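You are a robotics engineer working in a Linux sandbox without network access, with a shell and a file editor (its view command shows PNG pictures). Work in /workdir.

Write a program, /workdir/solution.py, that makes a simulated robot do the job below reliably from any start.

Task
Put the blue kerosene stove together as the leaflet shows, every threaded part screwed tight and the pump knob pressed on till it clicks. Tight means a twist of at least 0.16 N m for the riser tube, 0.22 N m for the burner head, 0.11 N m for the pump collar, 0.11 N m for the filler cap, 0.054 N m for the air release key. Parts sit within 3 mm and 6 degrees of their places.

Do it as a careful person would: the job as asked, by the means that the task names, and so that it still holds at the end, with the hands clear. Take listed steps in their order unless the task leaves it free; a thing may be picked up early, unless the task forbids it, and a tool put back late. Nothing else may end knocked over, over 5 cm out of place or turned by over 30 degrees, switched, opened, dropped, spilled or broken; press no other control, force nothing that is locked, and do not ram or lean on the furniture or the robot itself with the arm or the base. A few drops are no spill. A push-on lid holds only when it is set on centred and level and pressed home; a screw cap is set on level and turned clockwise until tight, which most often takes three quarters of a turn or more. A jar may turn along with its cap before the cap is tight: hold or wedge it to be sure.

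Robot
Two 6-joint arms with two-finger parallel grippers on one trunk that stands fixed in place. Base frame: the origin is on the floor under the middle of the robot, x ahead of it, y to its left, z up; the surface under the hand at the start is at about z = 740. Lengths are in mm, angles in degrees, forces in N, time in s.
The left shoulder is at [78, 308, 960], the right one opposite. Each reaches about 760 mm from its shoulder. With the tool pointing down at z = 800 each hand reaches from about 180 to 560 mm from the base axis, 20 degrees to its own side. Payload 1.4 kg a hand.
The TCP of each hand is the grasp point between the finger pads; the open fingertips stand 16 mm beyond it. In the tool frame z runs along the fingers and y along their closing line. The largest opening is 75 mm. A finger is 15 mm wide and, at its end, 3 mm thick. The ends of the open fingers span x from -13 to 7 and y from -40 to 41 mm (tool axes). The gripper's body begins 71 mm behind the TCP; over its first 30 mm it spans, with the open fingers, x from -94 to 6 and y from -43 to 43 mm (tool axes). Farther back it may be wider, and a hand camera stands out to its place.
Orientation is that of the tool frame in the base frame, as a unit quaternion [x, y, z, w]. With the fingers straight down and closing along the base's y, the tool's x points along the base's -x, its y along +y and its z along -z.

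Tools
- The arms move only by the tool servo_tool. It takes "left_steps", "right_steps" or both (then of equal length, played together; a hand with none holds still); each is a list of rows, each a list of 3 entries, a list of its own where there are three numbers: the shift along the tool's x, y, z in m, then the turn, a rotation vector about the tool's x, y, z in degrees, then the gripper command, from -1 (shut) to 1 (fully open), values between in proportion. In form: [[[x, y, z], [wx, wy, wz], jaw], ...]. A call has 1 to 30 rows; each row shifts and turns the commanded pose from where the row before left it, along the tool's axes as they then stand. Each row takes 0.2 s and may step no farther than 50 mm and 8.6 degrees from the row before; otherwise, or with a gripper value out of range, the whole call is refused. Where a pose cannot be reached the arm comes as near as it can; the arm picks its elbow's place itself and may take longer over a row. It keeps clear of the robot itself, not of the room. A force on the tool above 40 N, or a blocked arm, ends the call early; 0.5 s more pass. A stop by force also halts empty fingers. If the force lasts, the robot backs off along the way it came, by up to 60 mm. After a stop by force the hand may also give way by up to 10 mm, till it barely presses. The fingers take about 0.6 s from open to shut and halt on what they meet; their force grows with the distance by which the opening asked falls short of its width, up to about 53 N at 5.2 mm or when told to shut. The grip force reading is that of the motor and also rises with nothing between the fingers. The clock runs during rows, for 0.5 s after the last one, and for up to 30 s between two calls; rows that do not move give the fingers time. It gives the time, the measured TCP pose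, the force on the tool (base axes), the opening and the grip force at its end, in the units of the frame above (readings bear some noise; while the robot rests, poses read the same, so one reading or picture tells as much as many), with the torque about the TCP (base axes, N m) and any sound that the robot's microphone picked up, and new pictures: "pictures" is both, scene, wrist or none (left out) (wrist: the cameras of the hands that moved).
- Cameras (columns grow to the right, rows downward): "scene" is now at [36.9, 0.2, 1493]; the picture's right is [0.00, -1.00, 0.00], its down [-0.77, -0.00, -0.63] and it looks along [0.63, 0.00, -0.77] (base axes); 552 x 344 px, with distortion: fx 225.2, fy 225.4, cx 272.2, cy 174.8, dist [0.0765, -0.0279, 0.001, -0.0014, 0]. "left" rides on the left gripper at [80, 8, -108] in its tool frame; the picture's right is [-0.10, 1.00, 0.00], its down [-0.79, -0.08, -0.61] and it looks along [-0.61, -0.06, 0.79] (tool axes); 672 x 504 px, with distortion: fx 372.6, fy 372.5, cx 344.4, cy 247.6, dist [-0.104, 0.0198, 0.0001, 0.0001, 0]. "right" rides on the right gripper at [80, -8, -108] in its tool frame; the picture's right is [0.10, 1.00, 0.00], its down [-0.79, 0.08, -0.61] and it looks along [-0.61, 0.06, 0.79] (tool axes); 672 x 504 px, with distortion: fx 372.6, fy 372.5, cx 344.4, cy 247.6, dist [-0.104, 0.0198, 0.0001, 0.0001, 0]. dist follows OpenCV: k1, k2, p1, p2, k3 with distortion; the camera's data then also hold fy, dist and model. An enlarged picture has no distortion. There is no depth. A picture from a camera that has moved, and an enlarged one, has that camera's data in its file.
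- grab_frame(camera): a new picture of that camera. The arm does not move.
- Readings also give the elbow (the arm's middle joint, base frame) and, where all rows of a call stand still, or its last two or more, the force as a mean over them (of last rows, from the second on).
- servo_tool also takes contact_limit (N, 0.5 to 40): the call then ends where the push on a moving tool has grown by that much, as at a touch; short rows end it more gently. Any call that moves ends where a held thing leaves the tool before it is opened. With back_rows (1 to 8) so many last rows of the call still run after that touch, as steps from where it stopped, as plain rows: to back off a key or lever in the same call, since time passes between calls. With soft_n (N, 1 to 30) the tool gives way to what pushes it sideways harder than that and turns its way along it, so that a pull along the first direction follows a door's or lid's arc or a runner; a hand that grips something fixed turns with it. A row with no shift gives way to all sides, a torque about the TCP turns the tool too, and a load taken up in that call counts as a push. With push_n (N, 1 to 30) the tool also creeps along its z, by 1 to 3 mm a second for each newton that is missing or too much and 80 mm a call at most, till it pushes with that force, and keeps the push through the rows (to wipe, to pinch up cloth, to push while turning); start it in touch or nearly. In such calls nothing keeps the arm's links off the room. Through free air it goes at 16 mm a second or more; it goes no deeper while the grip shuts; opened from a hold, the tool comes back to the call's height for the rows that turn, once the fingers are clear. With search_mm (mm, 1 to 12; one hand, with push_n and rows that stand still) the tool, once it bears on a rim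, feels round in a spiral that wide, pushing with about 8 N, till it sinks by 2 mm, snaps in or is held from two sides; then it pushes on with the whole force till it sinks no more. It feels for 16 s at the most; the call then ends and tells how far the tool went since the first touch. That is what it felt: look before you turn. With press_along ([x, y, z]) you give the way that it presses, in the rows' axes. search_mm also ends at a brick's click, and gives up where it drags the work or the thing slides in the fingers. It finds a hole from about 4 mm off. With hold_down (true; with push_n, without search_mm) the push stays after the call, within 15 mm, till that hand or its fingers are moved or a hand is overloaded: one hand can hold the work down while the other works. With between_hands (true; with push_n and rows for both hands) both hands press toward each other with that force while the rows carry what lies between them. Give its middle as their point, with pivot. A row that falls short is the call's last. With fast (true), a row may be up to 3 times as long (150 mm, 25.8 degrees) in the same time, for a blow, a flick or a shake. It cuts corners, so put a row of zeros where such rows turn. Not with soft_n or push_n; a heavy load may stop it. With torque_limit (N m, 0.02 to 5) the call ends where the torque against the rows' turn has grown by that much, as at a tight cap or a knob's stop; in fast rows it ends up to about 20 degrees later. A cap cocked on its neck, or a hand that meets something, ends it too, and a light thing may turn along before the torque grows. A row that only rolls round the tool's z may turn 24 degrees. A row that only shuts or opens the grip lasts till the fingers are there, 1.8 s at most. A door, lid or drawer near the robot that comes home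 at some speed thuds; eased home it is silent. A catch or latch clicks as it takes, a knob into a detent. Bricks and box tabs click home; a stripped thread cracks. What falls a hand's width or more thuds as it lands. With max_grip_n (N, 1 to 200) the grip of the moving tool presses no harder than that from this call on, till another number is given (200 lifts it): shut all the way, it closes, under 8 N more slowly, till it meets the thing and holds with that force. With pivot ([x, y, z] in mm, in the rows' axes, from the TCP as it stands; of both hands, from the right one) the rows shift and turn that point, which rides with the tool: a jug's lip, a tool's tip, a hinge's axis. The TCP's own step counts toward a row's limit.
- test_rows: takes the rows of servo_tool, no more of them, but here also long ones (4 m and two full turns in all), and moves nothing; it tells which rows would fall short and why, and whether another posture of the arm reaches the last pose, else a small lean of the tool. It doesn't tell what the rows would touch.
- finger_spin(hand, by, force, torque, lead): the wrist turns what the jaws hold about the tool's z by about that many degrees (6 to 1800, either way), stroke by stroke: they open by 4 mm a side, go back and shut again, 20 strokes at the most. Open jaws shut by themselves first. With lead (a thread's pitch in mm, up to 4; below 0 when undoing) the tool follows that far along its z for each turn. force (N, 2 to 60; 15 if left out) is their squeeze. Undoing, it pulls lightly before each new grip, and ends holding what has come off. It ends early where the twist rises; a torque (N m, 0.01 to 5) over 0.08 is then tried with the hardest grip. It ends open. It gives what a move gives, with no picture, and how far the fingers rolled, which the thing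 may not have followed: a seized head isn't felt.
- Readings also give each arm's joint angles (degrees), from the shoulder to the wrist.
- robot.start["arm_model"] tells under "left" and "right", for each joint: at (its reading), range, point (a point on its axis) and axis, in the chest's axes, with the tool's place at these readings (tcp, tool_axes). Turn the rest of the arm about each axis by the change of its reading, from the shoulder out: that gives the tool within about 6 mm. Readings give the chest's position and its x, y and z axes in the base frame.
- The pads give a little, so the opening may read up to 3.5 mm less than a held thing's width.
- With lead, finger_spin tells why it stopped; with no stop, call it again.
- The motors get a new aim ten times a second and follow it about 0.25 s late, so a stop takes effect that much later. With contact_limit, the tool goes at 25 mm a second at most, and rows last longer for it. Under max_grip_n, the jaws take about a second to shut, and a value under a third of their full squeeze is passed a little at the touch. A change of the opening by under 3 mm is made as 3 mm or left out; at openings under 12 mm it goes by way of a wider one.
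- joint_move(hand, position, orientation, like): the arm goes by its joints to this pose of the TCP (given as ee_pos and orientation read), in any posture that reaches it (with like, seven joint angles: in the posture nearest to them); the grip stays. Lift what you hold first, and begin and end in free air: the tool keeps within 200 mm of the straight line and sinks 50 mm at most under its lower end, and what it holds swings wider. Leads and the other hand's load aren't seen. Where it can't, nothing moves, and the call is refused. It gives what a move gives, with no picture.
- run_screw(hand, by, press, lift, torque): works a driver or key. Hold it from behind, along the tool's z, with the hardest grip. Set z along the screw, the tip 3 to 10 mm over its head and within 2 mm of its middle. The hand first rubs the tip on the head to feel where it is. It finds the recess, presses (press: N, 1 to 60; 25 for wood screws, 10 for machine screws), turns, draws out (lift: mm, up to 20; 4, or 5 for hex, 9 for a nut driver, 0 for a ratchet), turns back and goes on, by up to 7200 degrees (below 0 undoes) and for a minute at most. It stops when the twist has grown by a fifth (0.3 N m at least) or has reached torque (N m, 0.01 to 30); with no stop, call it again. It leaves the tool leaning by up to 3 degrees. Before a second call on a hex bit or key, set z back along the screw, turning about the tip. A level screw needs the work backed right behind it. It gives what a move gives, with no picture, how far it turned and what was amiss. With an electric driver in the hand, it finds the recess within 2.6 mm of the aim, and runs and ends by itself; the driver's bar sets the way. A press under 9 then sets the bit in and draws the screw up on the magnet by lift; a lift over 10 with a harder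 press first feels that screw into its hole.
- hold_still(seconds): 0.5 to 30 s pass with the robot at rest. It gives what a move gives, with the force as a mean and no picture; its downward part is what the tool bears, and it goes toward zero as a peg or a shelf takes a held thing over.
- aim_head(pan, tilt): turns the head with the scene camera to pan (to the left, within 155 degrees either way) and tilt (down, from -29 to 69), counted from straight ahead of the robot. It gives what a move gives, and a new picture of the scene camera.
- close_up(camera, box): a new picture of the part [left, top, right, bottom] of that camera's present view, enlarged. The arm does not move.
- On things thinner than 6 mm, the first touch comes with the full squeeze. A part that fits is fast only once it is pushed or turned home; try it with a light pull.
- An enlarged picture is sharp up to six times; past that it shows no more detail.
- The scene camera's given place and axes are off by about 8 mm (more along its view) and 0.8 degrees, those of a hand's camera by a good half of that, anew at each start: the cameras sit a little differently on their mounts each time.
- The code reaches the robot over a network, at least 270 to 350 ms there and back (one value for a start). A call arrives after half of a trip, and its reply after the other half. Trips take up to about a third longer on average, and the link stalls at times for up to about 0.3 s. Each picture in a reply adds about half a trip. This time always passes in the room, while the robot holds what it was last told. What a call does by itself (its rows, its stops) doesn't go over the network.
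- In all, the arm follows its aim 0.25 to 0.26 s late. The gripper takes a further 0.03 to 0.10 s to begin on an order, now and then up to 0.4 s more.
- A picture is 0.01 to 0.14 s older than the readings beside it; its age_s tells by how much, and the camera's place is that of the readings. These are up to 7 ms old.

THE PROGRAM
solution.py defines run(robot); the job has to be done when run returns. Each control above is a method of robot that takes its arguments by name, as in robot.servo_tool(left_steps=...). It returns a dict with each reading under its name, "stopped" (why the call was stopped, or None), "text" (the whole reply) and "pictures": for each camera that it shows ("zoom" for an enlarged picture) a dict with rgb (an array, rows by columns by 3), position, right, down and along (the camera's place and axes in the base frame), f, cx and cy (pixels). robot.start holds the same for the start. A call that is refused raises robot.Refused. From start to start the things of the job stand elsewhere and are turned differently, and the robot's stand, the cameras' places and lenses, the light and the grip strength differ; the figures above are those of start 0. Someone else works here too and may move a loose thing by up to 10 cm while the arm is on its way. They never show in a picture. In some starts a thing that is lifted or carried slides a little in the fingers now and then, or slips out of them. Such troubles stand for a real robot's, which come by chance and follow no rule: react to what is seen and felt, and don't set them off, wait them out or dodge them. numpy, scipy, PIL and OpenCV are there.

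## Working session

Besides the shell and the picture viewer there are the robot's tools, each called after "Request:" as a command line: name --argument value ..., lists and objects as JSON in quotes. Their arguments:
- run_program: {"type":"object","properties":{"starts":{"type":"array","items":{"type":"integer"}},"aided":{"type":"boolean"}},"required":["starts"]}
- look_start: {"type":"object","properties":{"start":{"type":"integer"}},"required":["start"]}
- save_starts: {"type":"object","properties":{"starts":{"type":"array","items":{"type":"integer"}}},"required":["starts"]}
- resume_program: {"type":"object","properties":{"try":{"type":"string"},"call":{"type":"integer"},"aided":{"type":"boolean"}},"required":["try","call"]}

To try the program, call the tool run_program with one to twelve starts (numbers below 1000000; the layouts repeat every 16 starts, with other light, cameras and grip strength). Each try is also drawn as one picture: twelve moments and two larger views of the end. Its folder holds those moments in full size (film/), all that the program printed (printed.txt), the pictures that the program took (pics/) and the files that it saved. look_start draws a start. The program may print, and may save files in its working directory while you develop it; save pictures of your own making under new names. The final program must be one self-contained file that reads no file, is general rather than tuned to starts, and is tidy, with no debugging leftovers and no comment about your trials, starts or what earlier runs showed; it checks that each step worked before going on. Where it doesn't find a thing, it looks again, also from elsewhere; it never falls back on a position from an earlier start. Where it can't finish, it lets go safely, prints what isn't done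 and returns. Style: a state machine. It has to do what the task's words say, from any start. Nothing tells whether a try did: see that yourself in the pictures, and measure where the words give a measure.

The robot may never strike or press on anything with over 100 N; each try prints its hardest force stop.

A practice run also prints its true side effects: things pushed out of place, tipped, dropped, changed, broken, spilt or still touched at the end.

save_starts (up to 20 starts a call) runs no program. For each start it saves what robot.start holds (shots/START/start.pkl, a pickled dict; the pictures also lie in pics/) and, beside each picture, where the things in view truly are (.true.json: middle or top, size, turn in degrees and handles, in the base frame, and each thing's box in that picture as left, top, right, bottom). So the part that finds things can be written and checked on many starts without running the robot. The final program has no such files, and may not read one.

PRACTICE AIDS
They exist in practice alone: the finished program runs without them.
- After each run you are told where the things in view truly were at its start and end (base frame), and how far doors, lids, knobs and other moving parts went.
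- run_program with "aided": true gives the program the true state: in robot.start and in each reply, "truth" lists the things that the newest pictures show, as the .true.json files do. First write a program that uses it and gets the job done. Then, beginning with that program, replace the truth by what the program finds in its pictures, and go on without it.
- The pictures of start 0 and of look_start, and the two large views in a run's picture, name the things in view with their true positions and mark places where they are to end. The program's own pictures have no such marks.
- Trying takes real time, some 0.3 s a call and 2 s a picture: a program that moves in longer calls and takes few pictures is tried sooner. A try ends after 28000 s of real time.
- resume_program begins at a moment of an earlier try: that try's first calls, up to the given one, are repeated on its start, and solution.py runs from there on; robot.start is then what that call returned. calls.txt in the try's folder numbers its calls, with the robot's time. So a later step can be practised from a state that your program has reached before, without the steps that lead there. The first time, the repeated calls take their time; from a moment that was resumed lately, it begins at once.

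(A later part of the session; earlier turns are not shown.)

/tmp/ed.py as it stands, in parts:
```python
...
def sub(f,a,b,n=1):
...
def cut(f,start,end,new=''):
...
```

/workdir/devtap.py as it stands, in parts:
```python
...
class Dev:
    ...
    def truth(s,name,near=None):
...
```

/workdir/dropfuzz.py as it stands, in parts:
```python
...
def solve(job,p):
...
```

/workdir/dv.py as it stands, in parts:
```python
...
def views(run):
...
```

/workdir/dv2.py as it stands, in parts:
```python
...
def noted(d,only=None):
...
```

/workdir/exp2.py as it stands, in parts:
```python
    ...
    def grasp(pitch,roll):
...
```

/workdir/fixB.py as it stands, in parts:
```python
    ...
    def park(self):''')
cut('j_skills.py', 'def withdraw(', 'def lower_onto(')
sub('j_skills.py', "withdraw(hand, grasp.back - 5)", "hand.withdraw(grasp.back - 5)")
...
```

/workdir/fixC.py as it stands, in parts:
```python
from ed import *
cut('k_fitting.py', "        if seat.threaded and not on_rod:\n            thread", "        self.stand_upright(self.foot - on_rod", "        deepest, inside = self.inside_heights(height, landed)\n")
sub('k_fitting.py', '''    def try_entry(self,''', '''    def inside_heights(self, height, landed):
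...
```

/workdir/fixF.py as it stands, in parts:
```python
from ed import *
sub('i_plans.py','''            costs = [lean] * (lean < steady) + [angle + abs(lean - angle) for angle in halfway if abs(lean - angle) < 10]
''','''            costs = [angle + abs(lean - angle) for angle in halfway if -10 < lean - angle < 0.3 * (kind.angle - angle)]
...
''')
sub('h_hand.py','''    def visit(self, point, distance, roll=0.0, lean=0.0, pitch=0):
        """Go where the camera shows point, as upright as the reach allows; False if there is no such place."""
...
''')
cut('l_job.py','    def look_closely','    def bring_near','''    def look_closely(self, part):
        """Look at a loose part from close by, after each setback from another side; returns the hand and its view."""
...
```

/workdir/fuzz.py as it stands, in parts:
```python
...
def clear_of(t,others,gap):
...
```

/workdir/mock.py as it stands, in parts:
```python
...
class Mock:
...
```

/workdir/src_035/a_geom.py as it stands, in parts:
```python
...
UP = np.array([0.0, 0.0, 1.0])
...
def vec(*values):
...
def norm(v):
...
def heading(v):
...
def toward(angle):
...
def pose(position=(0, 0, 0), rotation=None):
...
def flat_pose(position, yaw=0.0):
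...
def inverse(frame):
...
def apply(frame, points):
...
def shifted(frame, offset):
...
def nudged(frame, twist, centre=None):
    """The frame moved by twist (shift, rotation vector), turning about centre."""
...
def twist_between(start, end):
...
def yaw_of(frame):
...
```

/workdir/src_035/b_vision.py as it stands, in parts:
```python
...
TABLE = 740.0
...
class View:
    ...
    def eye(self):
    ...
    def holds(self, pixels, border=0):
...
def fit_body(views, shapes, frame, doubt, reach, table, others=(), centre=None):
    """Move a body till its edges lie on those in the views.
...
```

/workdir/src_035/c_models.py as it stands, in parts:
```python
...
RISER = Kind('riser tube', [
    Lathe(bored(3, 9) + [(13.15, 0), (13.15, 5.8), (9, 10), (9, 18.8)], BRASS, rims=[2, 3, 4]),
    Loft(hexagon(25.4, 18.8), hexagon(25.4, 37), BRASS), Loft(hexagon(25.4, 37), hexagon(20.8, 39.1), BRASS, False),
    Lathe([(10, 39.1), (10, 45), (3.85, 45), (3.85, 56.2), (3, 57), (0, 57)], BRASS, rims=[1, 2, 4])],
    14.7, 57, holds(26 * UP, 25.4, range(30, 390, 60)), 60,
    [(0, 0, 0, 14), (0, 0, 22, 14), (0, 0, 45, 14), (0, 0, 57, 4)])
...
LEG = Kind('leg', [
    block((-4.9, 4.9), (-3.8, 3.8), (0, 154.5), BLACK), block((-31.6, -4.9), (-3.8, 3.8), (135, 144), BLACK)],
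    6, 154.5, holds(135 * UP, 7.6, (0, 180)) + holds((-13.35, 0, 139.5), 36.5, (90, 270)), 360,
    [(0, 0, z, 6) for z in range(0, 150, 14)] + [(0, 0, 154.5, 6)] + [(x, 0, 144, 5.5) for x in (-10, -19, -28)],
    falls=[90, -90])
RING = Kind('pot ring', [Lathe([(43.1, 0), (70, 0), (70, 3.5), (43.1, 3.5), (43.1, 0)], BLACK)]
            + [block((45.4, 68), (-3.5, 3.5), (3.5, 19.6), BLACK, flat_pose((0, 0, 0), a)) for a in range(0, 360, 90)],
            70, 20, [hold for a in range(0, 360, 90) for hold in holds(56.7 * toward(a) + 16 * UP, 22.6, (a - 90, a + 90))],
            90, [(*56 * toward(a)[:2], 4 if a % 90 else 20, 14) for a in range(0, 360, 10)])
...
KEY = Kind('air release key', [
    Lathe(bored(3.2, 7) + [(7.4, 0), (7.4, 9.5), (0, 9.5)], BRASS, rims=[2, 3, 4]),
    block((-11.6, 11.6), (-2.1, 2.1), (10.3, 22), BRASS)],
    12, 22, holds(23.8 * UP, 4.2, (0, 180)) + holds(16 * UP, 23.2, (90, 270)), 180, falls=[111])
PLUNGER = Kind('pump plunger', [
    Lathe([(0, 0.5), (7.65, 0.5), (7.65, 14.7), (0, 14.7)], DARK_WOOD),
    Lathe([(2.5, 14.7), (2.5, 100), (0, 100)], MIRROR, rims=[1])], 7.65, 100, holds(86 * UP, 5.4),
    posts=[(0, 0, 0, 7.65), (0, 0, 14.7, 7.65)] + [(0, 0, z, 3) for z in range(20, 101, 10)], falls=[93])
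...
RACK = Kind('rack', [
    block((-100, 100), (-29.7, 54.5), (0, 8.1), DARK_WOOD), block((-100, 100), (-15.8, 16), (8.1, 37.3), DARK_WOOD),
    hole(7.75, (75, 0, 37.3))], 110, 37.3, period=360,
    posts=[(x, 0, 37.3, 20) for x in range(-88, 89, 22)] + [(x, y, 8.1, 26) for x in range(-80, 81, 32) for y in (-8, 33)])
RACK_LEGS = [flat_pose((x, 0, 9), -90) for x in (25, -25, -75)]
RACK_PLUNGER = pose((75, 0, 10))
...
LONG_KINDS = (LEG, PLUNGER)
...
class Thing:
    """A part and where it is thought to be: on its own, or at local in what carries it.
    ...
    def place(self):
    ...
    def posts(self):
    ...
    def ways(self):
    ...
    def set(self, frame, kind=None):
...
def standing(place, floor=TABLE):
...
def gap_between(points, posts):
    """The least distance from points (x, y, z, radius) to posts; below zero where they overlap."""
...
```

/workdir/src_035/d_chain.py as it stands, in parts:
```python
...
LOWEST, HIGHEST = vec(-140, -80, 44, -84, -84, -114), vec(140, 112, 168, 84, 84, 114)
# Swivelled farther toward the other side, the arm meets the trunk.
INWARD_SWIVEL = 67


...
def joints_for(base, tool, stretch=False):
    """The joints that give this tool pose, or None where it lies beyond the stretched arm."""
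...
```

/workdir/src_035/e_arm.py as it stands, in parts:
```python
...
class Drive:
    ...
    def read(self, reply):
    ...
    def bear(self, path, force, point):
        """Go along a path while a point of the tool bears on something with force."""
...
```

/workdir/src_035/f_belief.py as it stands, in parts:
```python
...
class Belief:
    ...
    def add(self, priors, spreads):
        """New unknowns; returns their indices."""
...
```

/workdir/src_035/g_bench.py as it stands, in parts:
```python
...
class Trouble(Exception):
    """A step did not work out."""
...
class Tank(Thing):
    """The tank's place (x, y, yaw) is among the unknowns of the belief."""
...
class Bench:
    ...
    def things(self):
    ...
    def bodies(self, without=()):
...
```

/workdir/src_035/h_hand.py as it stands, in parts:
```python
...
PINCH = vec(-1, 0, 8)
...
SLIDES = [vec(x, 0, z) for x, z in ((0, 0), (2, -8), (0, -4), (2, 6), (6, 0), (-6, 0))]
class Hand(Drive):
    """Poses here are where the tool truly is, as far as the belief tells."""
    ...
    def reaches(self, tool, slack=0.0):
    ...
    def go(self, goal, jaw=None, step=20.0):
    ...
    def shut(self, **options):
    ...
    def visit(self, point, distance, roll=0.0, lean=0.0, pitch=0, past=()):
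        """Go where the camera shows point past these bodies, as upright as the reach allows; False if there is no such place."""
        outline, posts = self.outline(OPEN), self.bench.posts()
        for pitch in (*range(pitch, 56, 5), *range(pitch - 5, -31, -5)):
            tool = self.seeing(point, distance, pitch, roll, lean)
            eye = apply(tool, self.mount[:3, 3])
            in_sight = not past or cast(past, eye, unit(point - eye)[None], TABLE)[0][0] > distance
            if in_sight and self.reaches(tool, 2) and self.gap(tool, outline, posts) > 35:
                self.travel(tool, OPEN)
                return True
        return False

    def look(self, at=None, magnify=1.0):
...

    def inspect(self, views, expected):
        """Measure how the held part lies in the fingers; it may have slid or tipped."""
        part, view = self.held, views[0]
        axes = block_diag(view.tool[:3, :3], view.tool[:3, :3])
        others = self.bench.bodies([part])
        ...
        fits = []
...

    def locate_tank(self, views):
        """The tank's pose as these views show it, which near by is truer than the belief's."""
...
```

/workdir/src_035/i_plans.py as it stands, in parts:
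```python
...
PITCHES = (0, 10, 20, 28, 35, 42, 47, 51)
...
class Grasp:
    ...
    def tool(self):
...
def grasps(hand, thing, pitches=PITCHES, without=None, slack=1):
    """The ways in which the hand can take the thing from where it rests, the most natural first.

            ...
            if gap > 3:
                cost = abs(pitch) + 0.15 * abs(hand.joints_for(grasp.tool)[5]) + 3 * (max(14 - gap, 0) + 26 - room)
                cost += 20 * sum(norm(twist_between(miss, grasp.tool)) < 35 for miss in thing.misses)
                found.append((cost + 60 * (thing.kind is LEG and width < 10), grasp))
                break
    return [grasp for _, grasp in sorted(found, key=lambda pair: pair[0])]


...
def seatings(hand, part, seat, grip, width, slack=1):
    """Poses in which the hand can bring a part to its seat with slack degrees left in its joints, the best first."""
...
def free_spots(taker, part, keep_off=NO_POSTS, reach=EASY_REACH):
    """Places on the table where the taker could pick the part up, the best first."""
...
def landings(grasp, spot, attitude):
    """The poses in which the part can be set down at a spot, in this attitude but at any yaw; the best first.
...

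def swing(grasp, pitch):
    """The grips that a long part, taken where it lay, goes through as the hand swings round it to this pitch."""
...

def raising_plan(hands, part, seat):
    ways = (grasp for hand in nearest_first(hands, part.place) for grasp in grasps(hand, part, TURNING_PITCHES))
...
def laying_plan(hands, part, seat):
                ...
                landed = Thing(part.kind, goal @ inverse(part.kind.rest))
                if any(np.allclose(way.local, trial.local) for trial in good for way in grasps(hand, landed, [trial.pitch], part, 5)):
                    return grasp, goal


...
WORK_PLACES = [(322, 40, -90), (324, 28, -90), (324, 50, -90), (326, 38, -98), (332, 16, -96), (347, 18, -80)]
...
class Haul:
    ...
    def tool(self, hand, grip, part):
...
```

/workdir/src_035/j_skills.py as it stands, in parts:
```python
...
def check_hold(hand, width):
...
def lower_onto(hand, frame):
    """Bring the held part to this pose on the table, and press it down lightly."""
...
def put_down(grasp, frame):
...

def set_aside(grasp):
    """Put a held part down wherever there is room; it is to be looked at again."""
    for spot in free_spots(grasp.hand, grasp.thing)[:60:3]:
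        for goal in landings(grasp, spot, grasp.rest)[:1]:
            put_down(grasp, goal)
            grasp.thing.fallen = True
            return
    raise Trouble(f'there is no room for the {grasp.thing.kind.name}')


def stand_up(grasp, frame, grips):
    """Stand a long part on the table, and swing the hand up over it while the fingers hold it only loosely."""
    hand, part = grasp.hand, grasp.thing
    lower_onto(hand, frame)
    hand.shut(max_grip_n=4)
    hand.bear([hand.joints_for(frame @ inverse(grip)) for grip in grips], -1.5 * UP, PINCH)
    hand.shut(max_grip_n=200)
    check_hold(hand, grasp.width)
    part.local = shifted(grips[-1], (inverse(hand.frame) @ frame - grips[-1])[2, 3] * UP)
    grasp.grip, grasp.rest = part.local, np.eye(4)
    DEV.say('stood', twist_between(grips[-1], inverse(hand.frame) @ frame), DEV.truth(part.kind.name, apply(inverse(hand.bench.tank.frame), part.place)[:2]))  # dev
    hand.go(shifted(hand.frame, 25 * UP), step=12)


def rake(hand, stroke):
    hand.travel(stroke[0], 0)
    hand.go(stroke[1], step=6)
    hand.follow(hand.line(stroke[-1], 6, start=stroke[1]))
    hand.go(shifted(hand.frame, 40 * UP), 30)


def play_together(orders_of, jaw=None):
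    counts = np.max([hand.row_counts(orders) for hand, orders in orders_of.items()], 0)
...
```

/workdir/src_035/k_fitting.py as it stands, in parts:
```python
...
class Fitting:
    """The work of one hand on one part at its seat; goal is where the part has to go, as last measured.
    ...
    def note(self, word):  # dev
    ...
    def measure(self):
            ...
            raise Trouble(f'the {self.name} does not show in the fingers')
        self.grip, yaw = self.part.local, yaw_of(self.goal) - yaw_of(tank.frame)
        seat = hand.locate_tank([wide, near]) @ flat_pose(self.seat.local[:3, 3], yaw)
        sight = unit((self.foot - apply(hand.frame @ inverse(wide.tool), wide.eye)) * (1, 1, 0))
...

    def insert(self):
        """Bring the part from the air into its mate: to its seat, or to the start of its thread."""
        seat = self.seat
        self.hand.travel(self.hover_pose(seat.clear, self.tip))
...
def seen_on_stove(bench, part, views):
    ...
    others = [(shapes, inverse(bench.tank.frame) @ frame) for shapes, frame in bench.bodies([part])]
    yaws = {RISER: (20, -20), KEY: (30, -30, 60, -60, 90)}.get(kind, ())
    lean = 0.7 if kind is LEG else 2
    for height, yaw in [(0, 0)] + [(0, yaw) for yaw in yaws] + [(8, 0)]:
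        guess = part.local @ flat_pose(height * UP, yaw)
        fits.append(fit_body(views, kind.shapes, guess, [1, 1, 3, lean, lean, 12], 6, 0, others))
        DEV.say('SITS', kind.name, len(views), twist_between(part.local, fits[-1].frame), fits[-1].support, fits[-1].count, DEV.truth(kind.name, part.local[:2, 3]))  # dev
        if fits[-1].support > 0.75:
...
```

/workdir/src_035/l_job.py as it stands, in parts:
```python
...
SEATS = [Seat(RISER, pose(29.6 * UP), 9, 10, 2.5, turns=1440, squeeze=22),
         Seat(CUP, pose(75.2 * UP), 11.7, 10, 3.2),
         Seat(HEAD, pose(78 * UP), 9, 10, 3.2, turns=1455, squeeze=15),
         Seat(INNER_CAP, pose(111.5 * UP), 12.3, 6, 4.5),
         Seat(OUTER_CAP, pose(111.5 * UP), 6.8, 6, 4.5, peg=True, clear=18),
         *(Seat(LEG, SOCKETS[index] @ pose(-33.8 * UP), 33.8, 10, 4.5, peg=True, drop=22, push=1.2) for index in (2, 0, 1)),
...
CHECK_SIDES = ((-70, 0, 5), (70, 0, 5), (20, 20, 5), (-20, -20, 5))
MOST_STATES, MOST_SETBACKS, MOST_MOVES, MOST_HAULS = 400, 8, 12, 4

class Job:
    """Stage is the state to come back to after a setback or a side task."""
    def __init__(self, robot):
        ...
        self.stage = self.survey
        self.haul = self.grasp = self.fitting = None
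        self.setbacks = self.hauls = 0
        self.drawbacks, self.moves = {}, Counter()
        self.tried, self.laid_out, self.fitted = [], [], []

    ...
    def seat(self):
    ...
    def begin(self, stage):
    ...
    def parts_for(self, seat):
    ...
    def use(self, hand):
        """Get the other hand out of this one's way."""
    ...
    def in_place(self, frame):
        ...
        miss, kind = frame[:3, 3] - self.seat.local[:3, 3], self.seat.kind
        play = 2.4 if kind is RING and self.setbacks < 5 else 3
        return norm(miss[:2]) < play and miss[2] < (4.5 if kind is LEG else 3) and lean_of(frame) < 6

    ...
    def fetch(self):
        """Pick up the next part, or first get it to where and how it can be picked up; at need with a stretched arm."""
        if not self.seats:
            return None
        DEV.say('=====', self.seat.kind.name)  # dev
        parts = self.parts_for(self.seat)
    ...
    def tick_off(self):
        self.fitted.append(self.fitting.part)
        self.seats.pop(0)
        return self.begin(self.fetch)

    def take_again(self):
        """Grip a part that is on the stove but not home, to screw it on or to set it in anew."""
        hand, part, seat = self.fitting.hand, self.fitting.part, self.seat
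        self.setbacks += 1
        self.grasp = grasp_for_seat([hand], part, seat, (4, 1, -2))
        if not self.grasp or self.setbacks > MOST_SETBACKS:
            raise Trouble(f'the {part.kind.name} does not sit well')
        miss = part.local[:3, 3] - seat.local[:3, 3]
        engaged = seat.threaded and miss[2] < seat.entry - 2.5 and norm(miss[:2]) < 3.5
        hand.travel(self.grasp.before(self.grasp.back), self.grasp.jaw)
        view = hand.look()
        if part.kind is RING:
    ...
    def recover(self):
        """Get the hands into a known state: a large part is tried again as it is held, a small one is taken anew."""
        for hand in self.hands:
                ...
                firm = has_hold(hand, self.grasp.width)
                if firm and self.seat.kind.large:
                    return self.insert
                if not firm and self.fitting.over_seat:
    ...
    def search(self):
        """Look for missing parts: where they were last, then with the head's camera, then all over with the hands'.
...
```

```bash
cd /workdir && cat > t_swing.py <<'E'
import sys,time; sys.path[:0]=['/workdir','/workdir/src','/tmp']
from dv2 import *
cases=[(550,100,6),(562,82,25),(563,269,30),(564,156,45),(568,101,8),(569,120,90),(570,85,26),(570,100,35)]
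for s,p,true in cases:
    V=noted(f'038_start{s}',{p-1,p}); wide=V[p-1]; tool=wide.note['tool']; wide.tool=tool
    held=min((t for t in wide.things if t.kind in LONG_KINDS),key=lambda t:norm(apply(t.frame,t.kind.holds[-1][0][:3,3])-apply(tool,PINCH)))
    others=[(t.kind.shapes,t.frame) for t in wide.things if t is not held]
    exp=inverse(tool)@held.frame; axes=block_diag(tool[:3,:3],tool[:3,:3])
    print(s,held.kind.name,'true lean',true,'pitch',round(heading(-exp[[2,0],2])))
    t0=time.time(); out=[]
    for a in range(-84,85,12):
        g=nudged(exp,vec(0,0,0,0,a,0),PINCH)
        f=fit_body([wide],held.kind.shapes,tool@g,axes@np.diag(np.square((4,1,4,1,6,2)))@axes.T,12,TABLE,others,apply(tool,PINCH))
        out.append((a,twist_between(exp,inverse(tool)@f.frame)[4],f.support,f.clarity,f.evidence,f.count))
    for o in sorted(out,key=lambda o:-o[4])[:4]: print('   start %d -> %.0f sup %.2f cl %.2f ev %.0f n %d'%o)
    print('   ',round(time.time()-t0,1),'s')
E
OMP_NUM_THREADS=1 python3 t_swing.py
```

```text
550 leg true lean 6 pitch 0
   start -12 -> -4 sup 0.97 cl 0.73 ev 75 n 185
   start 0 -> -4 sup 0.97 cl 0.73 ev 75 n 185
   start -24 -> -6 sup 0.96 cl 0.71 ev 54 n 135
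   start 12 -> -4 sup 0.98 cl 0.71 ev 53 n 137
    0.4 s
562 leg true lean 25 pitch 20
   start -36 -> -26 sup 0.97 cl 0.73 ev 75 n 138
   start -24 -> -26 sup 0.97 cl 0.73 ev 75 n 139
   start -12 -> -26 sup 0.83 cl 0.64 ev 54 n 139
   start -60 -> -54 sup 0.68 cl 0.65 ev 45 n 110
    0.3 s
563 leg true lean 30 pitch 0
   start -24 -> -30 sup 1.00 cl 0.85 ev 89 n 186
   start -48 -> -34 sup 0.99 cl 0.69 ev 54 n 106
   start -72 -> -33 sup 0.97 cl 0.79 ev 53 n 116
   start -36 -> -32 sup 1.00 cl 0.71 ev 17 n 44
    0.4 s
564 pump plunger true lean 45 pitch 28
   start 48 -> 45 sup 0.94 cl 0.61 ev 24 n 16
   start 36 -> 41 sup 1.00 cl 0.60 ev 23 n 16
   start 60 -> 51 sup 0.37 cl 0.55 ev 17 n 19
   start 24 -> 31 sup 0.27 cl 0.55 ev 16 n 22
    0.4 s
568 leg true lean 8 pitch 0
   start -24 -> -10 sup 0.97 cl 0.74 ev 79 n 190
   start 0 -> -10 sup 0.97 cl 0.73 ev 78 n 190
   start -12 -> -10 sup 0.97 cl 0.73 ev 77 n 189
   start -36 -> -34 sup 0.65 cl 0.56 ev 32 n 172
    0.4 s
569 pump plunger true lean 90 pitch 28
   start -84 -> -86 sup 0.93 cl 0.65 ev 15 n 14
   start -72 -> -68 sup 1.00 cl 0.55 ev 2 n 1
   start -48 -> -53 sup 0.25 cl 0.34 ev -3 n 4
   start -60 -> -55 sup 0.86 cl 0.31 ev -5 n 7
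    0.4 s
570 leg true lean 26 pitch 0
   start 12 -> 26 sup 0.93 cl 0.74 ev 87 n 215
   start 24 -> 28 sup 0.94 cl 0.75 ev 86 n 205
   start 36 -> 29 sup 0.93 cl 0.75 ev 85 n 201
   start 0 -> 26 sup 0.92 cl 0.73 ev 84 n 212
    0.4 s
570 leg true lean 35 pitch 0
   start 0 -> 35 sup 0.94 cl 0.74 ev 88 n 204
   start -12 -> 33 sup 0.93 cl 0.73 ev 87 n 214
   start 12 -> 36 sup 0.93 cl 0.74 ev 83 n 194
   start 24 -> 36 sup 0.93 cl 0.74 ev 81 n 189
    0.4 s
```

```bash
cd /workdir && cat > fixG.py <<'E'
from ed import *
# in-hand measurement
cut('h_hand.py','    def inspect(self, views, expected):','    def locate_tank','''    def fit_held(self, views, grip, spread, reach):
        part, tool = self.held, views[0].tool
        axes = block_diag(tool[:3, :3], tool[:3, :3])
        doubt = axes @ np.diag(np.square(spread)) @ axes.T
        return fit_body(views, part.kind.shapes, tool @ grip, doubt, reach, TABLE, self.bench.bodies([part]), apply(tool, PINCH))

    def inspect(self, views, expected):
        """Measure how the held part lies in the fingers; it may have slid or tipped, and a long one may have swung."""
        part, tool, fits = self.held, views[0].tool, []
        starts = [(slide, (2, 0.7, 2, 0.6, 0.8, 1.5), 6) for slide in SLIDES]
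        starts.insert(1, (SLIDES[0], (5, 1, 5, 1, 7, 2), 14 if part.kind.large else 7))
        for slide, spread, reach in starts:
            fits.append(self.fit_held(views, shifted(expected, slide), spread, reach))
            DEV.say('in hand', twist_between(expected, inverse(tool) @ fits[-1].frame), fits[-1].support, fits[-1].clarity, fits[-1].count)  # dev
            if fits[-1].support > 0.9:
                break
        best = max(fits, key=lambda fit: fit.clarity + 0.03 * (fit is fits[0])
                   - 0.004 * norm(twist_between(tool @ expected, fit.frame)))
        if part.kind in LONG_KINDS and best.support < 0.85:
            grips = [nudged(expected, vec(0, 0, 0, 0, angle, 0), PINCH) for angle in range(-96, 97, 12)]
            swung = max((self.fit_held(views, grip, (4, 1, 4, 1, 6, 2), 12) for grip in grips), key=lambda fit: fit.evidence)
            DEV.say('swung', twist_between(expected, inverse(tool) @ swung.frame), swung.support, swung.evidence, best.support, best.evidence)  # dev
            best = swung if swung.support > max(best.support + 0.1, 0.75) and swung.evidence > best.evidence else best
        if best.support > 0.45:
            part.local = inverse(tool) @ best.frame
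        return best.support > 0.45

''')
# plans
cut('i_plans.py','def swing(grasp, pitch):','def raising_plan','''def pitch_of(grip):
    """How far the hand leans from the axis of the part that it holds."""
    return heading(-grip[[2, 0], 2])


def swing(grip, hold, pitch):
    """The grips that a long part goes through as the hand swings round a hold of it to this pitch."""
    angle = pitch - pitch_of(grip)
    slide = PINCH - apply(nudged(grip, vec(0, 0, 0, 0, angle, 0), PINCH), hold)
    return [nudged(grip, part * np.r_[slide, 0, angle, 0], PINCH) for part in np.linspace(0, 1, int(abs(angle) / 5) + 2)]


def raising(grasp, seat):
    """For a long part that is taken by its head: a pose to stand it in, and the swing to a grip fit for its seat."""
    hand, part = grasp.hand, grasp.thing
    heads = [hold[:3, 3] for hold, width in seat.kind.holds
             if width == grasp.width and norm(apply(grasp.grip, hold[:3, 3]) - PINCH) < 14]
    swings = (swing(grasp.grip, heads[0], pitch) for pitch in PITCHES if heads)
    for grips in islice((grips for grips in swings if seatings(hand, part, seat, grips[-1], grasp.width)), 2):
        for spot in free_spots(hand, Thing(seat.kind, part.frame), without=part)[:120:6]:
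            for goal in landings(grasp, spot, np.eye(4)):
                if all(hand.reaches(goal @ inverse(grip), 2) for grip in grips):
                    return grasp, goal, grips


def hangs_well(grasp, seat):
    """Whether a long part can go to its seat as it hangs in the fingers."""
    return -12 < pitch_of(grasp.grip) < 60 and seatings(grasp.hand, grasp.thing, seat, grasp.grip, grasp.width, -3)


''')
E
grep -n "def free_spots" -A4 src/i_plans.py; cat ed.py
```

```text
141:def free_spots(taker, part, keep_off=NO_POSTS, reach=EASY_REACH):
142-    """Places on the table where the taker could pick the part up, the best first."""
143-    posts, found = np.vstack([taker.bench.posts([part]), keep_off]), []
144-    size = min(part.kind.reach, 40) if part.kind.angle else part.kind.radius
145-    right, left = taker.bench.sides
import re,sys
def sub(f,a,b,n=1):
    p='/workdir/src/'+f; s=open(p).read()
    assert s.count(a)>=1,(f,a[:60])
    assert n==0 or s.count(a)==n,(f,a[:60],s.count(a))
    open(p,'w').write(s.replace(a,b))
def cut(f,start,end,new=''):
    "replace from start up to (not including) end"
    p='/workdir/src/'+f; s=open(p).read(); i=s.index(start); j=s.index(end,i+1) if end else len(s)
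    open(p,'w').write(s[:i]+new+s[j:])
```

```bash
cd /workdir && sed -i 's/Thing(seat.kind, part.frame), without=part)/Thing(seat.kind, part.frame))/' fixG.py && cat >> fixG.py <<'E'
sub('i_plans.py','''                cost += 20 * sum(norm(twist_between(miss, grasp.tool)) < 35 for miss in thing.misses)
''','''                cost += 20 * sum(norm(twist_between(miss, grasp.tool)) < 35 for miss in thing.misses)
                cost += 3 * max(joints[2] - FOLDED_ELBOW, 0)
''')
sub('i_plans.py','''                cost = abs(pitch) + 0.15 * abs(hand.joints_for(grasp.tool)[5]) + 3 * (max(14 - gap, 0) + 26 - room)
''','''                joints = hand.joints_for(grasp.tool)
                cost = abs(pitch) + 0.15 * abs(joints[5]) + 3 * (max(14 - gap, 0) + 26 - room)
''')
sub('d_chain.py','''# Swivelled farther toward the other side, the arm meets the trunk.
INWARD_SWIVEL = 67
''','''# Swivelled farther toward the other side, or folded much farther, the arm meets the trunk.
INWARD_SWIVEL, FOLDED_ELBOW = 67, 135
''')
sub('i_plans.py','''                if any(np.allclose(way.local, trial.local) for trial in good for way in grasps(hand, landed, [trial.pitch], part, 5)):
''','''                if any(np.allclose(way.local, trial.local)
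                       for trial in good for way in grasps(hand, landed, [trial.pitch], part, 5)):
''')
sub('h_hand.py','''"""Go where the camera shows point past these bodies, as upright as the reach allows; False if there is no such place."""''',
 '''"""Go where the camera shows point past these bodies, as upright as the reach allows; False if there is no way."""''')
# skills
cut('j_skills.py','def set_aside(grasp):','def rake(','''def set_aside(grasp):
    """Put a held part down wherever there is room, a long one flat if it can be; it is to be looked at again."""
    part = grasp.thing
    attitudes = [way.rest for way in part.kind.ways[::-1]] if part.kind in LONG_KINDS else [grasp.rest]
    for attitude, spot in product(attitudes, free_spots(grasp.hand, part)[:60:3]):
        for goal in landings(grasp, spot, attitude)[:1]:
            put_down(grasp, goal)
            part.fallen = True
            return
    raise Trouble(f'there is no room for the {part.kind.name}')


def stand_up(grasp, frame, grips):
    """Stand a long part on the table, and swing the hand up over it while the fingers hold it only loosely.

    Its foot may slide away as the hand swings, so a look has to tell how it hangs at the end.
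    """
    hand, part = grasp.hand, grasp.thing
    lower_onto(hand, frame)
    hand.shut(max_grip_n=4)
    hand.bear([hand.joints_for(frame @ inverse(grip)) for grip in grips], -3.5 * UP, PINCH)
    hand.shut(max_grip_n=200)
    check_hold(hand, grasp.width)
    part.local = grasp.grip = shifted(grips[-1], (inverse(hand.frame) @ frame - grips[-1])[2, 3] * UP)
    DEV.say('stood', twist_between(grips[-1], inverse(hand.frame) @ frame), hand.reply[hand.side + '_wrist_force'], DEV.truth(part.kind.name, apply(inverse(hand.bench.tank.frame), part.place)[:2]))  # dev
    hand.go(shifted(hand.frame, 35 * UP), step=12)
    if not hand.inspect([hand.look()], grasp.grip):
        raise Trouble(f'the {part.kind.name} does not show in the fingers')
    grasp.grip = part.local


''')
# fitting
sub('k_fitting.py','''        self.grip, yaw = self.part.local, yaw_of(self.goal) - yaw_of(tank.frame)
''','''        if self.part.kind in LONG_KINDS and abs(pitch_of(self.part.local) - pitch_of(self.taken)) > 12:
            raise Trouble(f'the {self.name} has swung in the fingers')
        self.grip, yaw = self.part.local, yaw_of(self.goal) - yaw_of(tank.frame)
''')
sub('k_fitting.py','''    yaws = {RISER: (20, -20), KEY: (30, -30, 60, -60, 90)}.get(kind, ())
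    lean = 0.7 if kind is LEG else 2
    for height, yaw in [(0, 0)] + [(0, yaw) for yaw in yaws] + [(8, 0)]:
        guess = part.local @ flat_pose(height * UP, yaw)
        fits.append(fit_body(views, kind.shapes, guess, [1, 1, 3, lean, lean, 12], 6, 0, others))
''','''    yaws = {RISER: (20, -20), KEY: (30, -30, 60, -60, 90)}.get(kind, ())
    shifts = [8 * UP] + [9 * toward(angle) for angle in range(0, 360, 60) if kind is RING]
    lean = 0.7 if kind is LEG else 2
    for change in [flat_pose(0 * UP, yaw) for yaw in (0, *yaws)] + [pose(shift) for shift in shifts]:
        fits.append(fit_body(views, kind.shapes, part.local @ change, [1, 1, 3, lean, lean, 12], 6, 0, others))
''')
# job
sub('l_job.py','= 400, 8, 12, 4','= 600, 14, 16, 4')
sub('l_job.py','''        self.haul = self.grasp = self.fitting = None
''','''        self.haul = self.grasp = self.fitting = self.ring_fitting = None
''')
sub('l_job.py','''        play = 2.4 if kind is RING and self.setbacks < 5 else 3
''','''        play = min((2.6 if self.reviewed else 1.8) + 0.25 * self.setbacks, 3) if kind is RING else 3
''')
sub('l_job.py','''        self.setbacks = self.hauls = 0
''','''        self.setbacks = self.hauls = 0
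        self.reviewed = False
''')
sub('l_job.py','''        if not self.seats:
            return None
''','''        if not self.seats:
            return None if self.reviewed else self.review
''')
sub('l_job.py','''    def insert(self):
        self.fitting = Fitting(self.grasp, self.seat)
''','''    def straighten(self):
        """Get a better grip on a long part that has swung in the fingers."""
        self.fitting = None
        self.moves[self.grasp.thing] += 1
        plan = self.moves[self.grasp.thing] <= MOST_MOVES and raising(self.grasp, self.seat)
        if not plan:
            raise Trouble(f'the {self.seat.kind.name} hangs askew in the fingers')
        stand_up(*plan)
        return self.insert

    def insert(self):
        if self.seat.kind in LONG_KINDS:
            self.grasp.grip = self.grasp.thing.local
            if not hangs_well(self.grasp, self.seat):
                return self.straighten
        self.fitting = Fitting(self.grasp, self.seat)
''')
sub('l_job.py','''        self.fitted.append(self.fitting.part)
        self.seats.pop(0)
        return self.begin(self.fetch)
''','''        self.fitted.append(self.fitting.part)
        if self.seats.pop(0).kind is RING:
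            self.ring_fitting = self.fitting
        return self.begin(self.fetch)

    def review(self):
        """The ring lies loose on the legs, so it is checked once more when all else is done."""
        self.fitting, self.reviewed = self.ring_fitting, True
        if not self.fitting: return None  # dev
        self.seats.append(self.fitting.seat)
        self.fitted.remove(self.fitting.part)
        self.begin(self.check)
        self.use(self.fitting.hand).visit(self.fitting.part.middle, 280)
        return self.check
''')
sub('l_job.py','''                if firm and self.seat.kind.large:
''','''                if firm and self.seat.kind.large and self.setbacks % 5:
''')
sub('l_job.py','''a large part is tried again as it is held, a small one is taken anew.''','''a large part is mostly tried again as it is held, a small one is taken anew.''')
E
python3 fixG.py && cat > t_insp.py <<'E'
import sys,time,glob,re; sys.path[:0]=['/workdir','/workdir/src','/tmp']
from dv2 import *
import h_hand
class B:
    def __init__(s,things): s.things=things
    def bodies(s,without): return [(t.kind.shapes,t.frame) for t in s.things if t not in without]
class H:
    fit_held=Hand.fit_held; inspect=Hand.inspect
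said=[]
DEV.say=lambda *a: said.append(a)
for d in sorted(glob.glob(f'runs/{sys.argv[1]}')):
    ps=set(); on=False
    for l in open(d+'/dev.txt'):
        if '=====' in l: on='leg' in l or 'plunger' in l
        if on and ' in hand' in l: ps.add(int(re.search(r' p(\d+)',l)[1]))
    V=noted(d[5:],ps|{p-1 for p in ps})
    for p in sorted(ps):
        wide,near=V[p-1],V[p]; tool=wide.tool=near.tool=wide.note['tool']
        C=[t for t in wide.things if t.kind in LONG_KINDS]
        h=H(); h.bench=B(wide.things); h.held=min(C,key=lambda t:norm(apply(t.frame,t.kind.holds[-1][0][:3,3])-apply(tool,PINCH)))
        exp=inverse(tool)@h.held.frame; said.clear(); ok=h.inspect([wide,near],exp)
        sw=[a for a in said if a[0]=='swung']
        if sw or not ok: print(d[5:],p,h.held.kind.name,ok,'final',twist_between(exp,h.held.local).round(0),'| swung',sw[0][1].round(0),np.round(sw[0][2:],2),flush=True)
    del V
E
(OMP_NUM_THREADS=1 python3 t_insp.py '034_start*' > ti0.txt 2>&1 &  OMP_NUM_THREADS=1 python3 t_insp.py '029_start*' > ti1.txt 2>&1; wait); cat ti0.txt ti1.txt | cut -c1-170
```

```text
(no output)
```

```bash
cd /workdir && (OMP_NUM_THREADS=1 python3 t_insp.py '038_start56[2-4]' > ti0.txt 2>&1 &  OMP_NUM_THREADS=1 python3 t_insp.py '038_start5[67][089]' > ti1.txt 2>&1; wait); cat ti0.txt ti1.txt | cut -c1-170 | uniq -f2 | head -40; grep -h -A1 "tip 8 " runs/034_start55*/dev.txt | grep "in hand" | head
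```

```text
038_start562 82 leg True final [-58.   2.  17.  -1. -26.   0.] | swung [-58.   2.  17.  -1. -26.   0.] [  0.96 195.62   0.82 144.77]
038_start563 269 leg True final [-61.  -4. -15.   2. -30.  -0.] | swung [-61.  -4. -15.   2. -30.  -0.] [   1.    211.77    0.13 -210.8 ]
038_start563 271 leg True final [-61.  -5. -15.   2. -30.  -0.] | swung [-61.  -5. -15.   2. -30.  -0.] [   0.99  217.96    0.18 -139.51]
038_start563 273 leg True final [-61.  -6. -14.   3. -30.  -0.] | swung [-61.  -6. -14.   3. -30.  -0.] [   0.99  207.35    0.22 -127.8 ]
038_start564 156 pump plunger True final [ 39.  -1. -37.   0.  43.   0.] | swung [ 39.  -1. -37.   0.  43.   0.] [ 1.   59.67  0.13  3.38]
038_start564 158 pump plunger True final [ 39.  -1. -37.   0.  43.   0.] | swung [ 39.  -1. -37.   0.  43.   0.] [ 1.   63.45  0.13  8.39]
038_start564 160 pump plunger True final [ 39.  -1. -37.   0.  43.   0.] | swung [ 39.  -1. -37.   0.  43.   0.] [ 1.   63.61  0.14 13.83]
038_start564 162 pump plunger True final [ 40.   1. -50.  -0.  44.   1.] | swung [ 40.   1. -50.  -0.  44.   1.] [ 0.96 44.58  0.13 10.49]
038_start564 164 pump plunger True final [ 39.  -1. -37.   0.  43.   0.] | swung [ 39.  -1. -37.   0.  43.   0.] [ 1.   65.05  0.1   9.32]
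038_start564 166 pump plunger True final [ 39.   0. -45.  -0.  44.   1.] | swung [ 39.   0. -45.  -0.  44.   1.] [ 0.89 52.05  0.14 12.08]
038_start564 168 pump plunger False final [ 293. -126.  803.   74.  127.  -23.] | swung [ 41.   2. -62.  -1.  63.   2.] [ 0.59 42.62  0.13  8.11]
038_start564 170 pump plunger True final [ 39.   0. -43.  -0.  43.   0.] | swung [ 39.   0. -43.  -0.  43.   0.] [ 0.91 54.43  0.13 11.01]
038_start569 120 pump plunger True final [-119.   -2.  -32.    2.  -84.    1.] | swung [-119.   -2.  -32.    2.  -84.    1.] [  0.89  45.34   0.   -81.9 ]
038_start569 122 pump plunger True final [-119.   -2.  -32.    2.  -84.    1.] | swung [-119.   -2.  -32.    2.  -84.    1.] [  0.89  41.87   0.03 -79.22]
038_start569 124 pump plunger True final [-121.   -2.  -34.    1.  -85.    1.] | swung [-121.   -2.  -34.    1.  -85.    1.] [  0.86  39.13   0.   -81.12]
038_start569 126 pump plunger False final [ 296. -122.  787.   72.  129.  -22.] | swung [-121.   -1.  -36.    1.  -86.    1.] [  0.72  34.77   0.13 -89.59]
038_start569 128 pump plunger False final [ 297. -122.  787.   72.  129.  -22.] | swung [-119.   -1.  -40.    1.  -90.    0.] [  0.6   32.99   0.1  -86.08]
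038_start569 130 pump plunger True final [-119.   -2.  -33.    2.  -84.    1.] | swung [-119.   -2.  -33.    2.  -84.    1.] [  0.89  42.41   0.   -80.1 ]
038_start569 132 pump plunger True final [-118.   -2.  -34.    1.  -86.    1.] | swung [-118.   -2.  -34.    1.  -86.    1.] [  0.91  36.26   0.01 -81.42]
038_start569 134 pump plunger True final [-119.   -2.  -32.    2.  -84.    1.] | swung [-119.   -2.  -32.    2.  -84.    1.] [  0.9   41.41   0.   -81.16]
038_start570 85 leg True final [60. -1. -2.  0. 26. -0.] | swung [60. -1. -2.  0. 26. -0.] [  0.94 233.     0.73  90.41]
038_start570 100 leg True final [ 77.  -1. -22.   0.  35.  -1.] | swung [ 77.  -1. -22.   0.  35.  -1.] [  0.94 235.91   0.71  84.  ]
038_start570 102 leg True final [ 81.  -1. -26.   0.  36.  -0.] | swung [ 81.  -1. -26.   0.  36.  -0.] [  0.93 212.25   0.71  87.74]
038_start570 104 leg True final [ 80.  -1. -26.   0.  36.  -0.] | swung [ 80.  -1. -26.   0.  36.  -0.] [  0.94 213.17   0.71  84.99]
038_start570 106 leg True final [ 79.  -1. -26.   0.  35.  -0.] | swung [ 79.  -1. -26.   0.  35.  -0.] [  0.95 236.7    0.71  89.22]
038_start570 108 leg True final [ 81.  -1. -26.   0.  36.   0.] | swung [ 81.  -1. -26.   0.  36.   0.] [  0.93 213.52   0.62  22.93]
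038_start570 110 leg True final [ 79.  -1. -25.   0.  34.   0.] | swung [ 79.  -1. -25.   0.  34.   0.] [  0.95 239.6    0.62  25.21]
1246s c583 p107 in hand [-1.8 1.4 1.1 -.39 -.28 1.3] 1.0 .51 80
1163s c529 p102 in hand [-1.9 -.57 1.5 -.03 -.46 .26] 1.0 .58 71
1103s c495 p101 in hand [-2.4 -.40 1.7 .06 -.36 -.11] 1.0 .53 75
1309s c600 p106 in hand [-2.9 -.47 1.4 .13 -.53 -.43] 1.0 .48 78
1346s c650 p128 in hand [-2.9 -.74 .73 .16 -.45 -.42] 1.0 .55 78
1156s c550 p109 in hand [-1.4 .10 .39 -.07 .23 .33] 1.0 .48 78
1460s c674 p126 in hand [-2.0 .40 1.4 -.14 -.41 .51] 1.0 .56 79
```

```bash
cd /workdir && python3 - <<'E'
from ed import *
sub('h_hand.py','''            best = swung if swung.support > max(best.support + 0.1, 0.75) and swung.evidence > best.evidence else best
''','''            best = swung if swung.support > max(best.support + 0.1, 0.55) and swung.evidence > best.evidence + 15 else best
''')
E
cat dropfuzz.py; sed -n '/DROP leg/,+45p' runs/038_start567/dev.txt | tail -24 | grep -v "STATE\|=====" | cut -c1-150 | head -8
```

```text
"planning only: can a part that has dropped somewhere on its way be got back?  FIRST LAST"
import sys; A=sys.argv[1:]; sys.argv=sys.argv[:1]
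exec(open('/workdir/fuzz.py').read().split('src=open')[0].replace("A=sys.argv[1:]; sys.argv=sys.argv[:1]","pass"))
import l_job
l_job.DEV.say=lambda *a:None
def setup(n):
    m=Mock(n%16); R=np.random.default_rng(n); job=Job(m); b=job.bench
    b.tank=Tank(b.belief,standing(WORK_PLACES[0])); b.rack=Thing(RACK,m.things[1].frame); b.sides=(-600,600)
    b.parts=m.things[6:]+[Thing(LEG,l,b.rack) for l in RACK_LEGS]+[Thing(PLUNGER,RACK_PLUNGER,b.rack)]
    for p in b.loose:
        if not clear_of(p,[b.tank],25) or (p.kind is not RING and not is_handy(job.right,p)):
            p.set(standing([*free_spots(job.fitter_of(p),p)[0][:2],0]))
    k=int(R.integers(len(SEATS)))
    for seat in SEATS[:k]:
        p=job.parts_for(seat)[0]; p.local,p.carrier=seat.local,b.tank; job.fitted.append(p); job.seats.pop(0)
    p=job.parts_for(job.seat)[0]; src,dst=p.place,(b.tank.frame@job.seat.local)[:3,3]
    for _ in range(500):
        way=p.kind.upright.ways[R.integers(len(p.kind.upright.ways))]
        if p.kind.upright in LONG_KINDS and not way.angle: continue
        at=src+(dst-src)*R.random()**1.5+np.r_[R.normal(0,30,2),0]
        p.set(standing([*at[:2],R.uniform(0,360)]),way)
        if p.posts[:,0].min()<225: continue
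        others=[o for o in b.things if o is not p]
        if clear_of(p,others,0): break
        P=apply(inverse(b.tank.frame),p.place)
        if not p.kind.large and norm(P[:2]-DRUM[:2])<52:
            p.set(shifted(p.frame,104*UP))
            if gap_between(p.posts*[1,1,0,1]+[0,0,TABLE+104.5,0],b.posts([p]))>0: break
        elif not p.kind.large:
            p.set(shifted(p.frame,9.4*UP))
            if gap_between(p.posts*[1,1,0,1]+[0,0,TABLE+9.9,0],b.posts([p]))>0 and gap_between(np.r_[p.place[:2],TABLE,0][None],b.tank.posts)<-4: break
    return job,p
def solve(job,p):
    log=[]
    job.pick=lambda g:True; job.look_closely=lambda *a:(None,None); job.use=lambda h:h
    l_job.put_down=lambda g,f:(g.thing.set(f,g.thing.kind.upright),g.thing.lay(f),log.append(f'put{g.thing.kind.angle}'))
    l_job.stand_up=lambda *a:log.append('stand')
    def rake(h,s):
        d=(s[-1]-s[1])[:3,3]; p.set(standing([*(p.place+d-6*unit(d))[:2],yaw_of(p.frame)]),p.kind); log.append('rake'); p.keep=(p.frame,p.kind)
    l_job.rake=rake
    for _ in range(14):
        try: s=job.fetch()
        except Trouble: return False,log
        if not p.known: p.set(*p.keep)
        p.fallen=False
        if s==job.insert: return True,log
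    return False,log
if __name__=='__main__' and A:
  for n in (range(int(A[0]),int(A[1])+1) if len(A)==2 else map(int,A)):
    t=time.process_time(); job,p=setup(n); job.parts_for=lambda s:[p]
    info=f'{n} {p.kind.name} way {p.kind.angle} at {p.place.round()} yaw {yaw_of(p.frame):.0f} gap {gap_between(p.posts*[1,1,0,1]+[0,0,p.place[2]+.5,0],job.bench.posts([p])):.0f}'
    ok,log=solve(job,p); print('OK ' if ok else 'BAD',info,log,round(time.process_time()-t),flush=True)
962s c439 p97 SETBACK Trouble('the leg is out of reach')
965s c441 p97 SETBACK Trouble('the leg is out of reach')
970s c443 p97 SETBACK Trouble('the leg is out of reach')
975s c445 p97 SETBACK Trouble('the leg is out of reach')
980s c447 p97 SETBACK Trouble('the leg is out of reach')
```

```bash
cd /workdir && cat > rackfuzz.py <<'E'
"planning only: a long part that has fallen on or by the rack"
import sys; B=sys.argv[1:]; sys.argv=sys.argv[:1]
exec(open('/workdir/dropfuzz.py').read().split("if __name__")[0])
def setup2(n):
    m=Mock(n%16); R=np.random.default_rng(n); job=Job(m); b=job.bench
    b.tank=Tank(b.belief,standing(WORK_PLACES[0])); b.rack=Thing(RACK,m.things[1].frame); b.sides=(-600,600)
    b.parts=m.things[6:]+[Thing(LEG,l,b.rack) for l in RACK_LEGS]+[Thing(PLUNGER,RACK_PLUNGER,b.rack)]
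    k=int(R.choice([5,6,7,7,11]))
    for seat in SEATS[:k]:
        p=job.parts_for(seat)[0]; p.local,p.carrier=seat.local,b.tank; job.fitted.append(p); job.seats.pop(0)
    p=job.parts_for(job.seat)[0]; src=p.place
    for _ in range(500):
        way=p.kind.upright.ways[R.integers(1,len(p.kind.upright.ways))]; a=R.uniform(0,360)
        at=src+toward(a)*R.uniform(0,110)+np.r_[R.normal(0,15,2),0]
        p.set(standing([*at[:2],a+R.normal(0,25)+180*R.integers(2)]),way)
        if p.posts[:,0].min()<225: continue
        if clear_of(p,[o for o in b.things if o not in (p,b.rack)],0): break
    return job,p
for n in (range(int(B[0]),int(B[1])+1) if len(B)==2 else map(int,B)):
    t=time.process_time(); job,p=setup2(n); job.parts_for=lambda s:[p]
    info=f'{n} {p.kind.name} way {p.kind.angle} at {p.place.round()} yaw {yaw_of(p.frame):.0f} gap {gap_between(p.posts*[1,1,0,1]+[0,0,p.place[2]+.5,0],job.bench.posts([p])):.0f}'
    ok,log=solve(job,p); print('OK ' if ok else 'BAD',info,log,round(time.process_time()-t),flush=True)
E
(OMP_NUM_THREADS=1 timeout 280 python3 rackfuzz.py 0 39 > rf0.txt 2>&1 & OMP_NUM_THREADS=1 timeout 280 python3 rackfuzz.py 40 79 > rf1.txt 2>&1; wait); cat rf0.txt rf1.txt | grep -c OK; cat rf0.txt rf1.txt | grep -v "^OK" | cut -c1-150
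```

```text
49
BAD 0 pump plunger way 93 at [414. 253. 740.] yaw -74 gap -24 [] 2
BAD 3 pump plunger way 93 at [435. 353. 740.] yaw 80 gap -8 [] 2
BAD 5 leg way 90 at [507. 337. 740.] yaw 114 gap -18 [] 4
BAD 10 leg way 90 at [394. 367. 740.] yaw 103 gap -19 [] 4
BAD 14 leg way 90 at [351. 307. 740.] yaw 117 gap -24 [] 4
BAD 18 pump plunger way 93 at [411. 282. 740.] yaw -79 gap -8 [] 3
BAD 20 pump plunger way 93 at [400. 236. 740.] yaw 154 gap -19 [] 2
BAD 25 leg way 90 at [421. 419. 740.] yaw 23 gap -16 [] 3
BAD 26 pump plunger way 93 at [433. 298. 740.] yaw 74 gap -17 [] 3
BAD 27 leg way 90 at [400. 330. 740.] yaw 42 gap -22 [] 3
BAD 28 leg way 90 at [442. 366. 740.] yaw -18 gap -19 [] 3
BAD 34 leg way 90 at [471. 321. 740.] yaw -51 gap -19 [] 3
BAD 37 leg way 90 at [525. 324. 740.] yaw -116 gap -21 [] 3
BAD 41 leg way 90 at [440. 385. 740.] yaw 124 gap -22 [] 4
BAD 47 leg way 90 at [480. 189. 740.] yaw 144 gap -19 [] 3
BAD 50 leg way 90 at [477. 401. 740.] yaw 115 gap -23 [] 4
BAD 51 leg way 90 at [457. 311. 740.] yaw -89 gap -23 [] 5
BAD 53 leg way 90 at [460. 320. 740.] yaw 92 gap -21 [] 5
BAD 54 leg way 90 at [352. 300. 740.] yaw -141 gap -20 [] 3
BAD 58 leg way 90 at [374. 388. 740.] yaw -49 gap -22 [] 4
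BAD 59 leg way 90 at [368. 369. 740.] yaw 103 gap -23 [] 4
BAD 61 leg way 90 at [375. 350. 740.] yaw 70 gap -23 [] 4
BAD 62 leg way 90 at [349. 262. 740.] yaw -98 gap -21 [] 5
BAD 63 leg way 90 at [477. 350. 740.] yaw 24 gap -22 [] 3
BAD 64 leg way 90 at [389. 424. 740.] yaw -141 gap -24 [] 3
BAD 65 leg way 90 at [411. 286. 740.] yaw 147 gap -17 [] 3
BAD 72 pump plunger way 93 at [395. 261. 740.] yaw 158 gap -16 [] 2
BAD 73 pump plunger way 93 at [437. 302. 740.] yaw 61 gap -19 [] 2
BAD 75 leg way 90 at [450. 351. 740.] yaw 126 gap -8 [] 4
BAD 78 leg way 90 at [389. 344. 740.] yaw -39 gap -21 [] 3
BAD 79 leg way 90 at [542. 296. 740.] yaw 26 gap -11 [] 4
```

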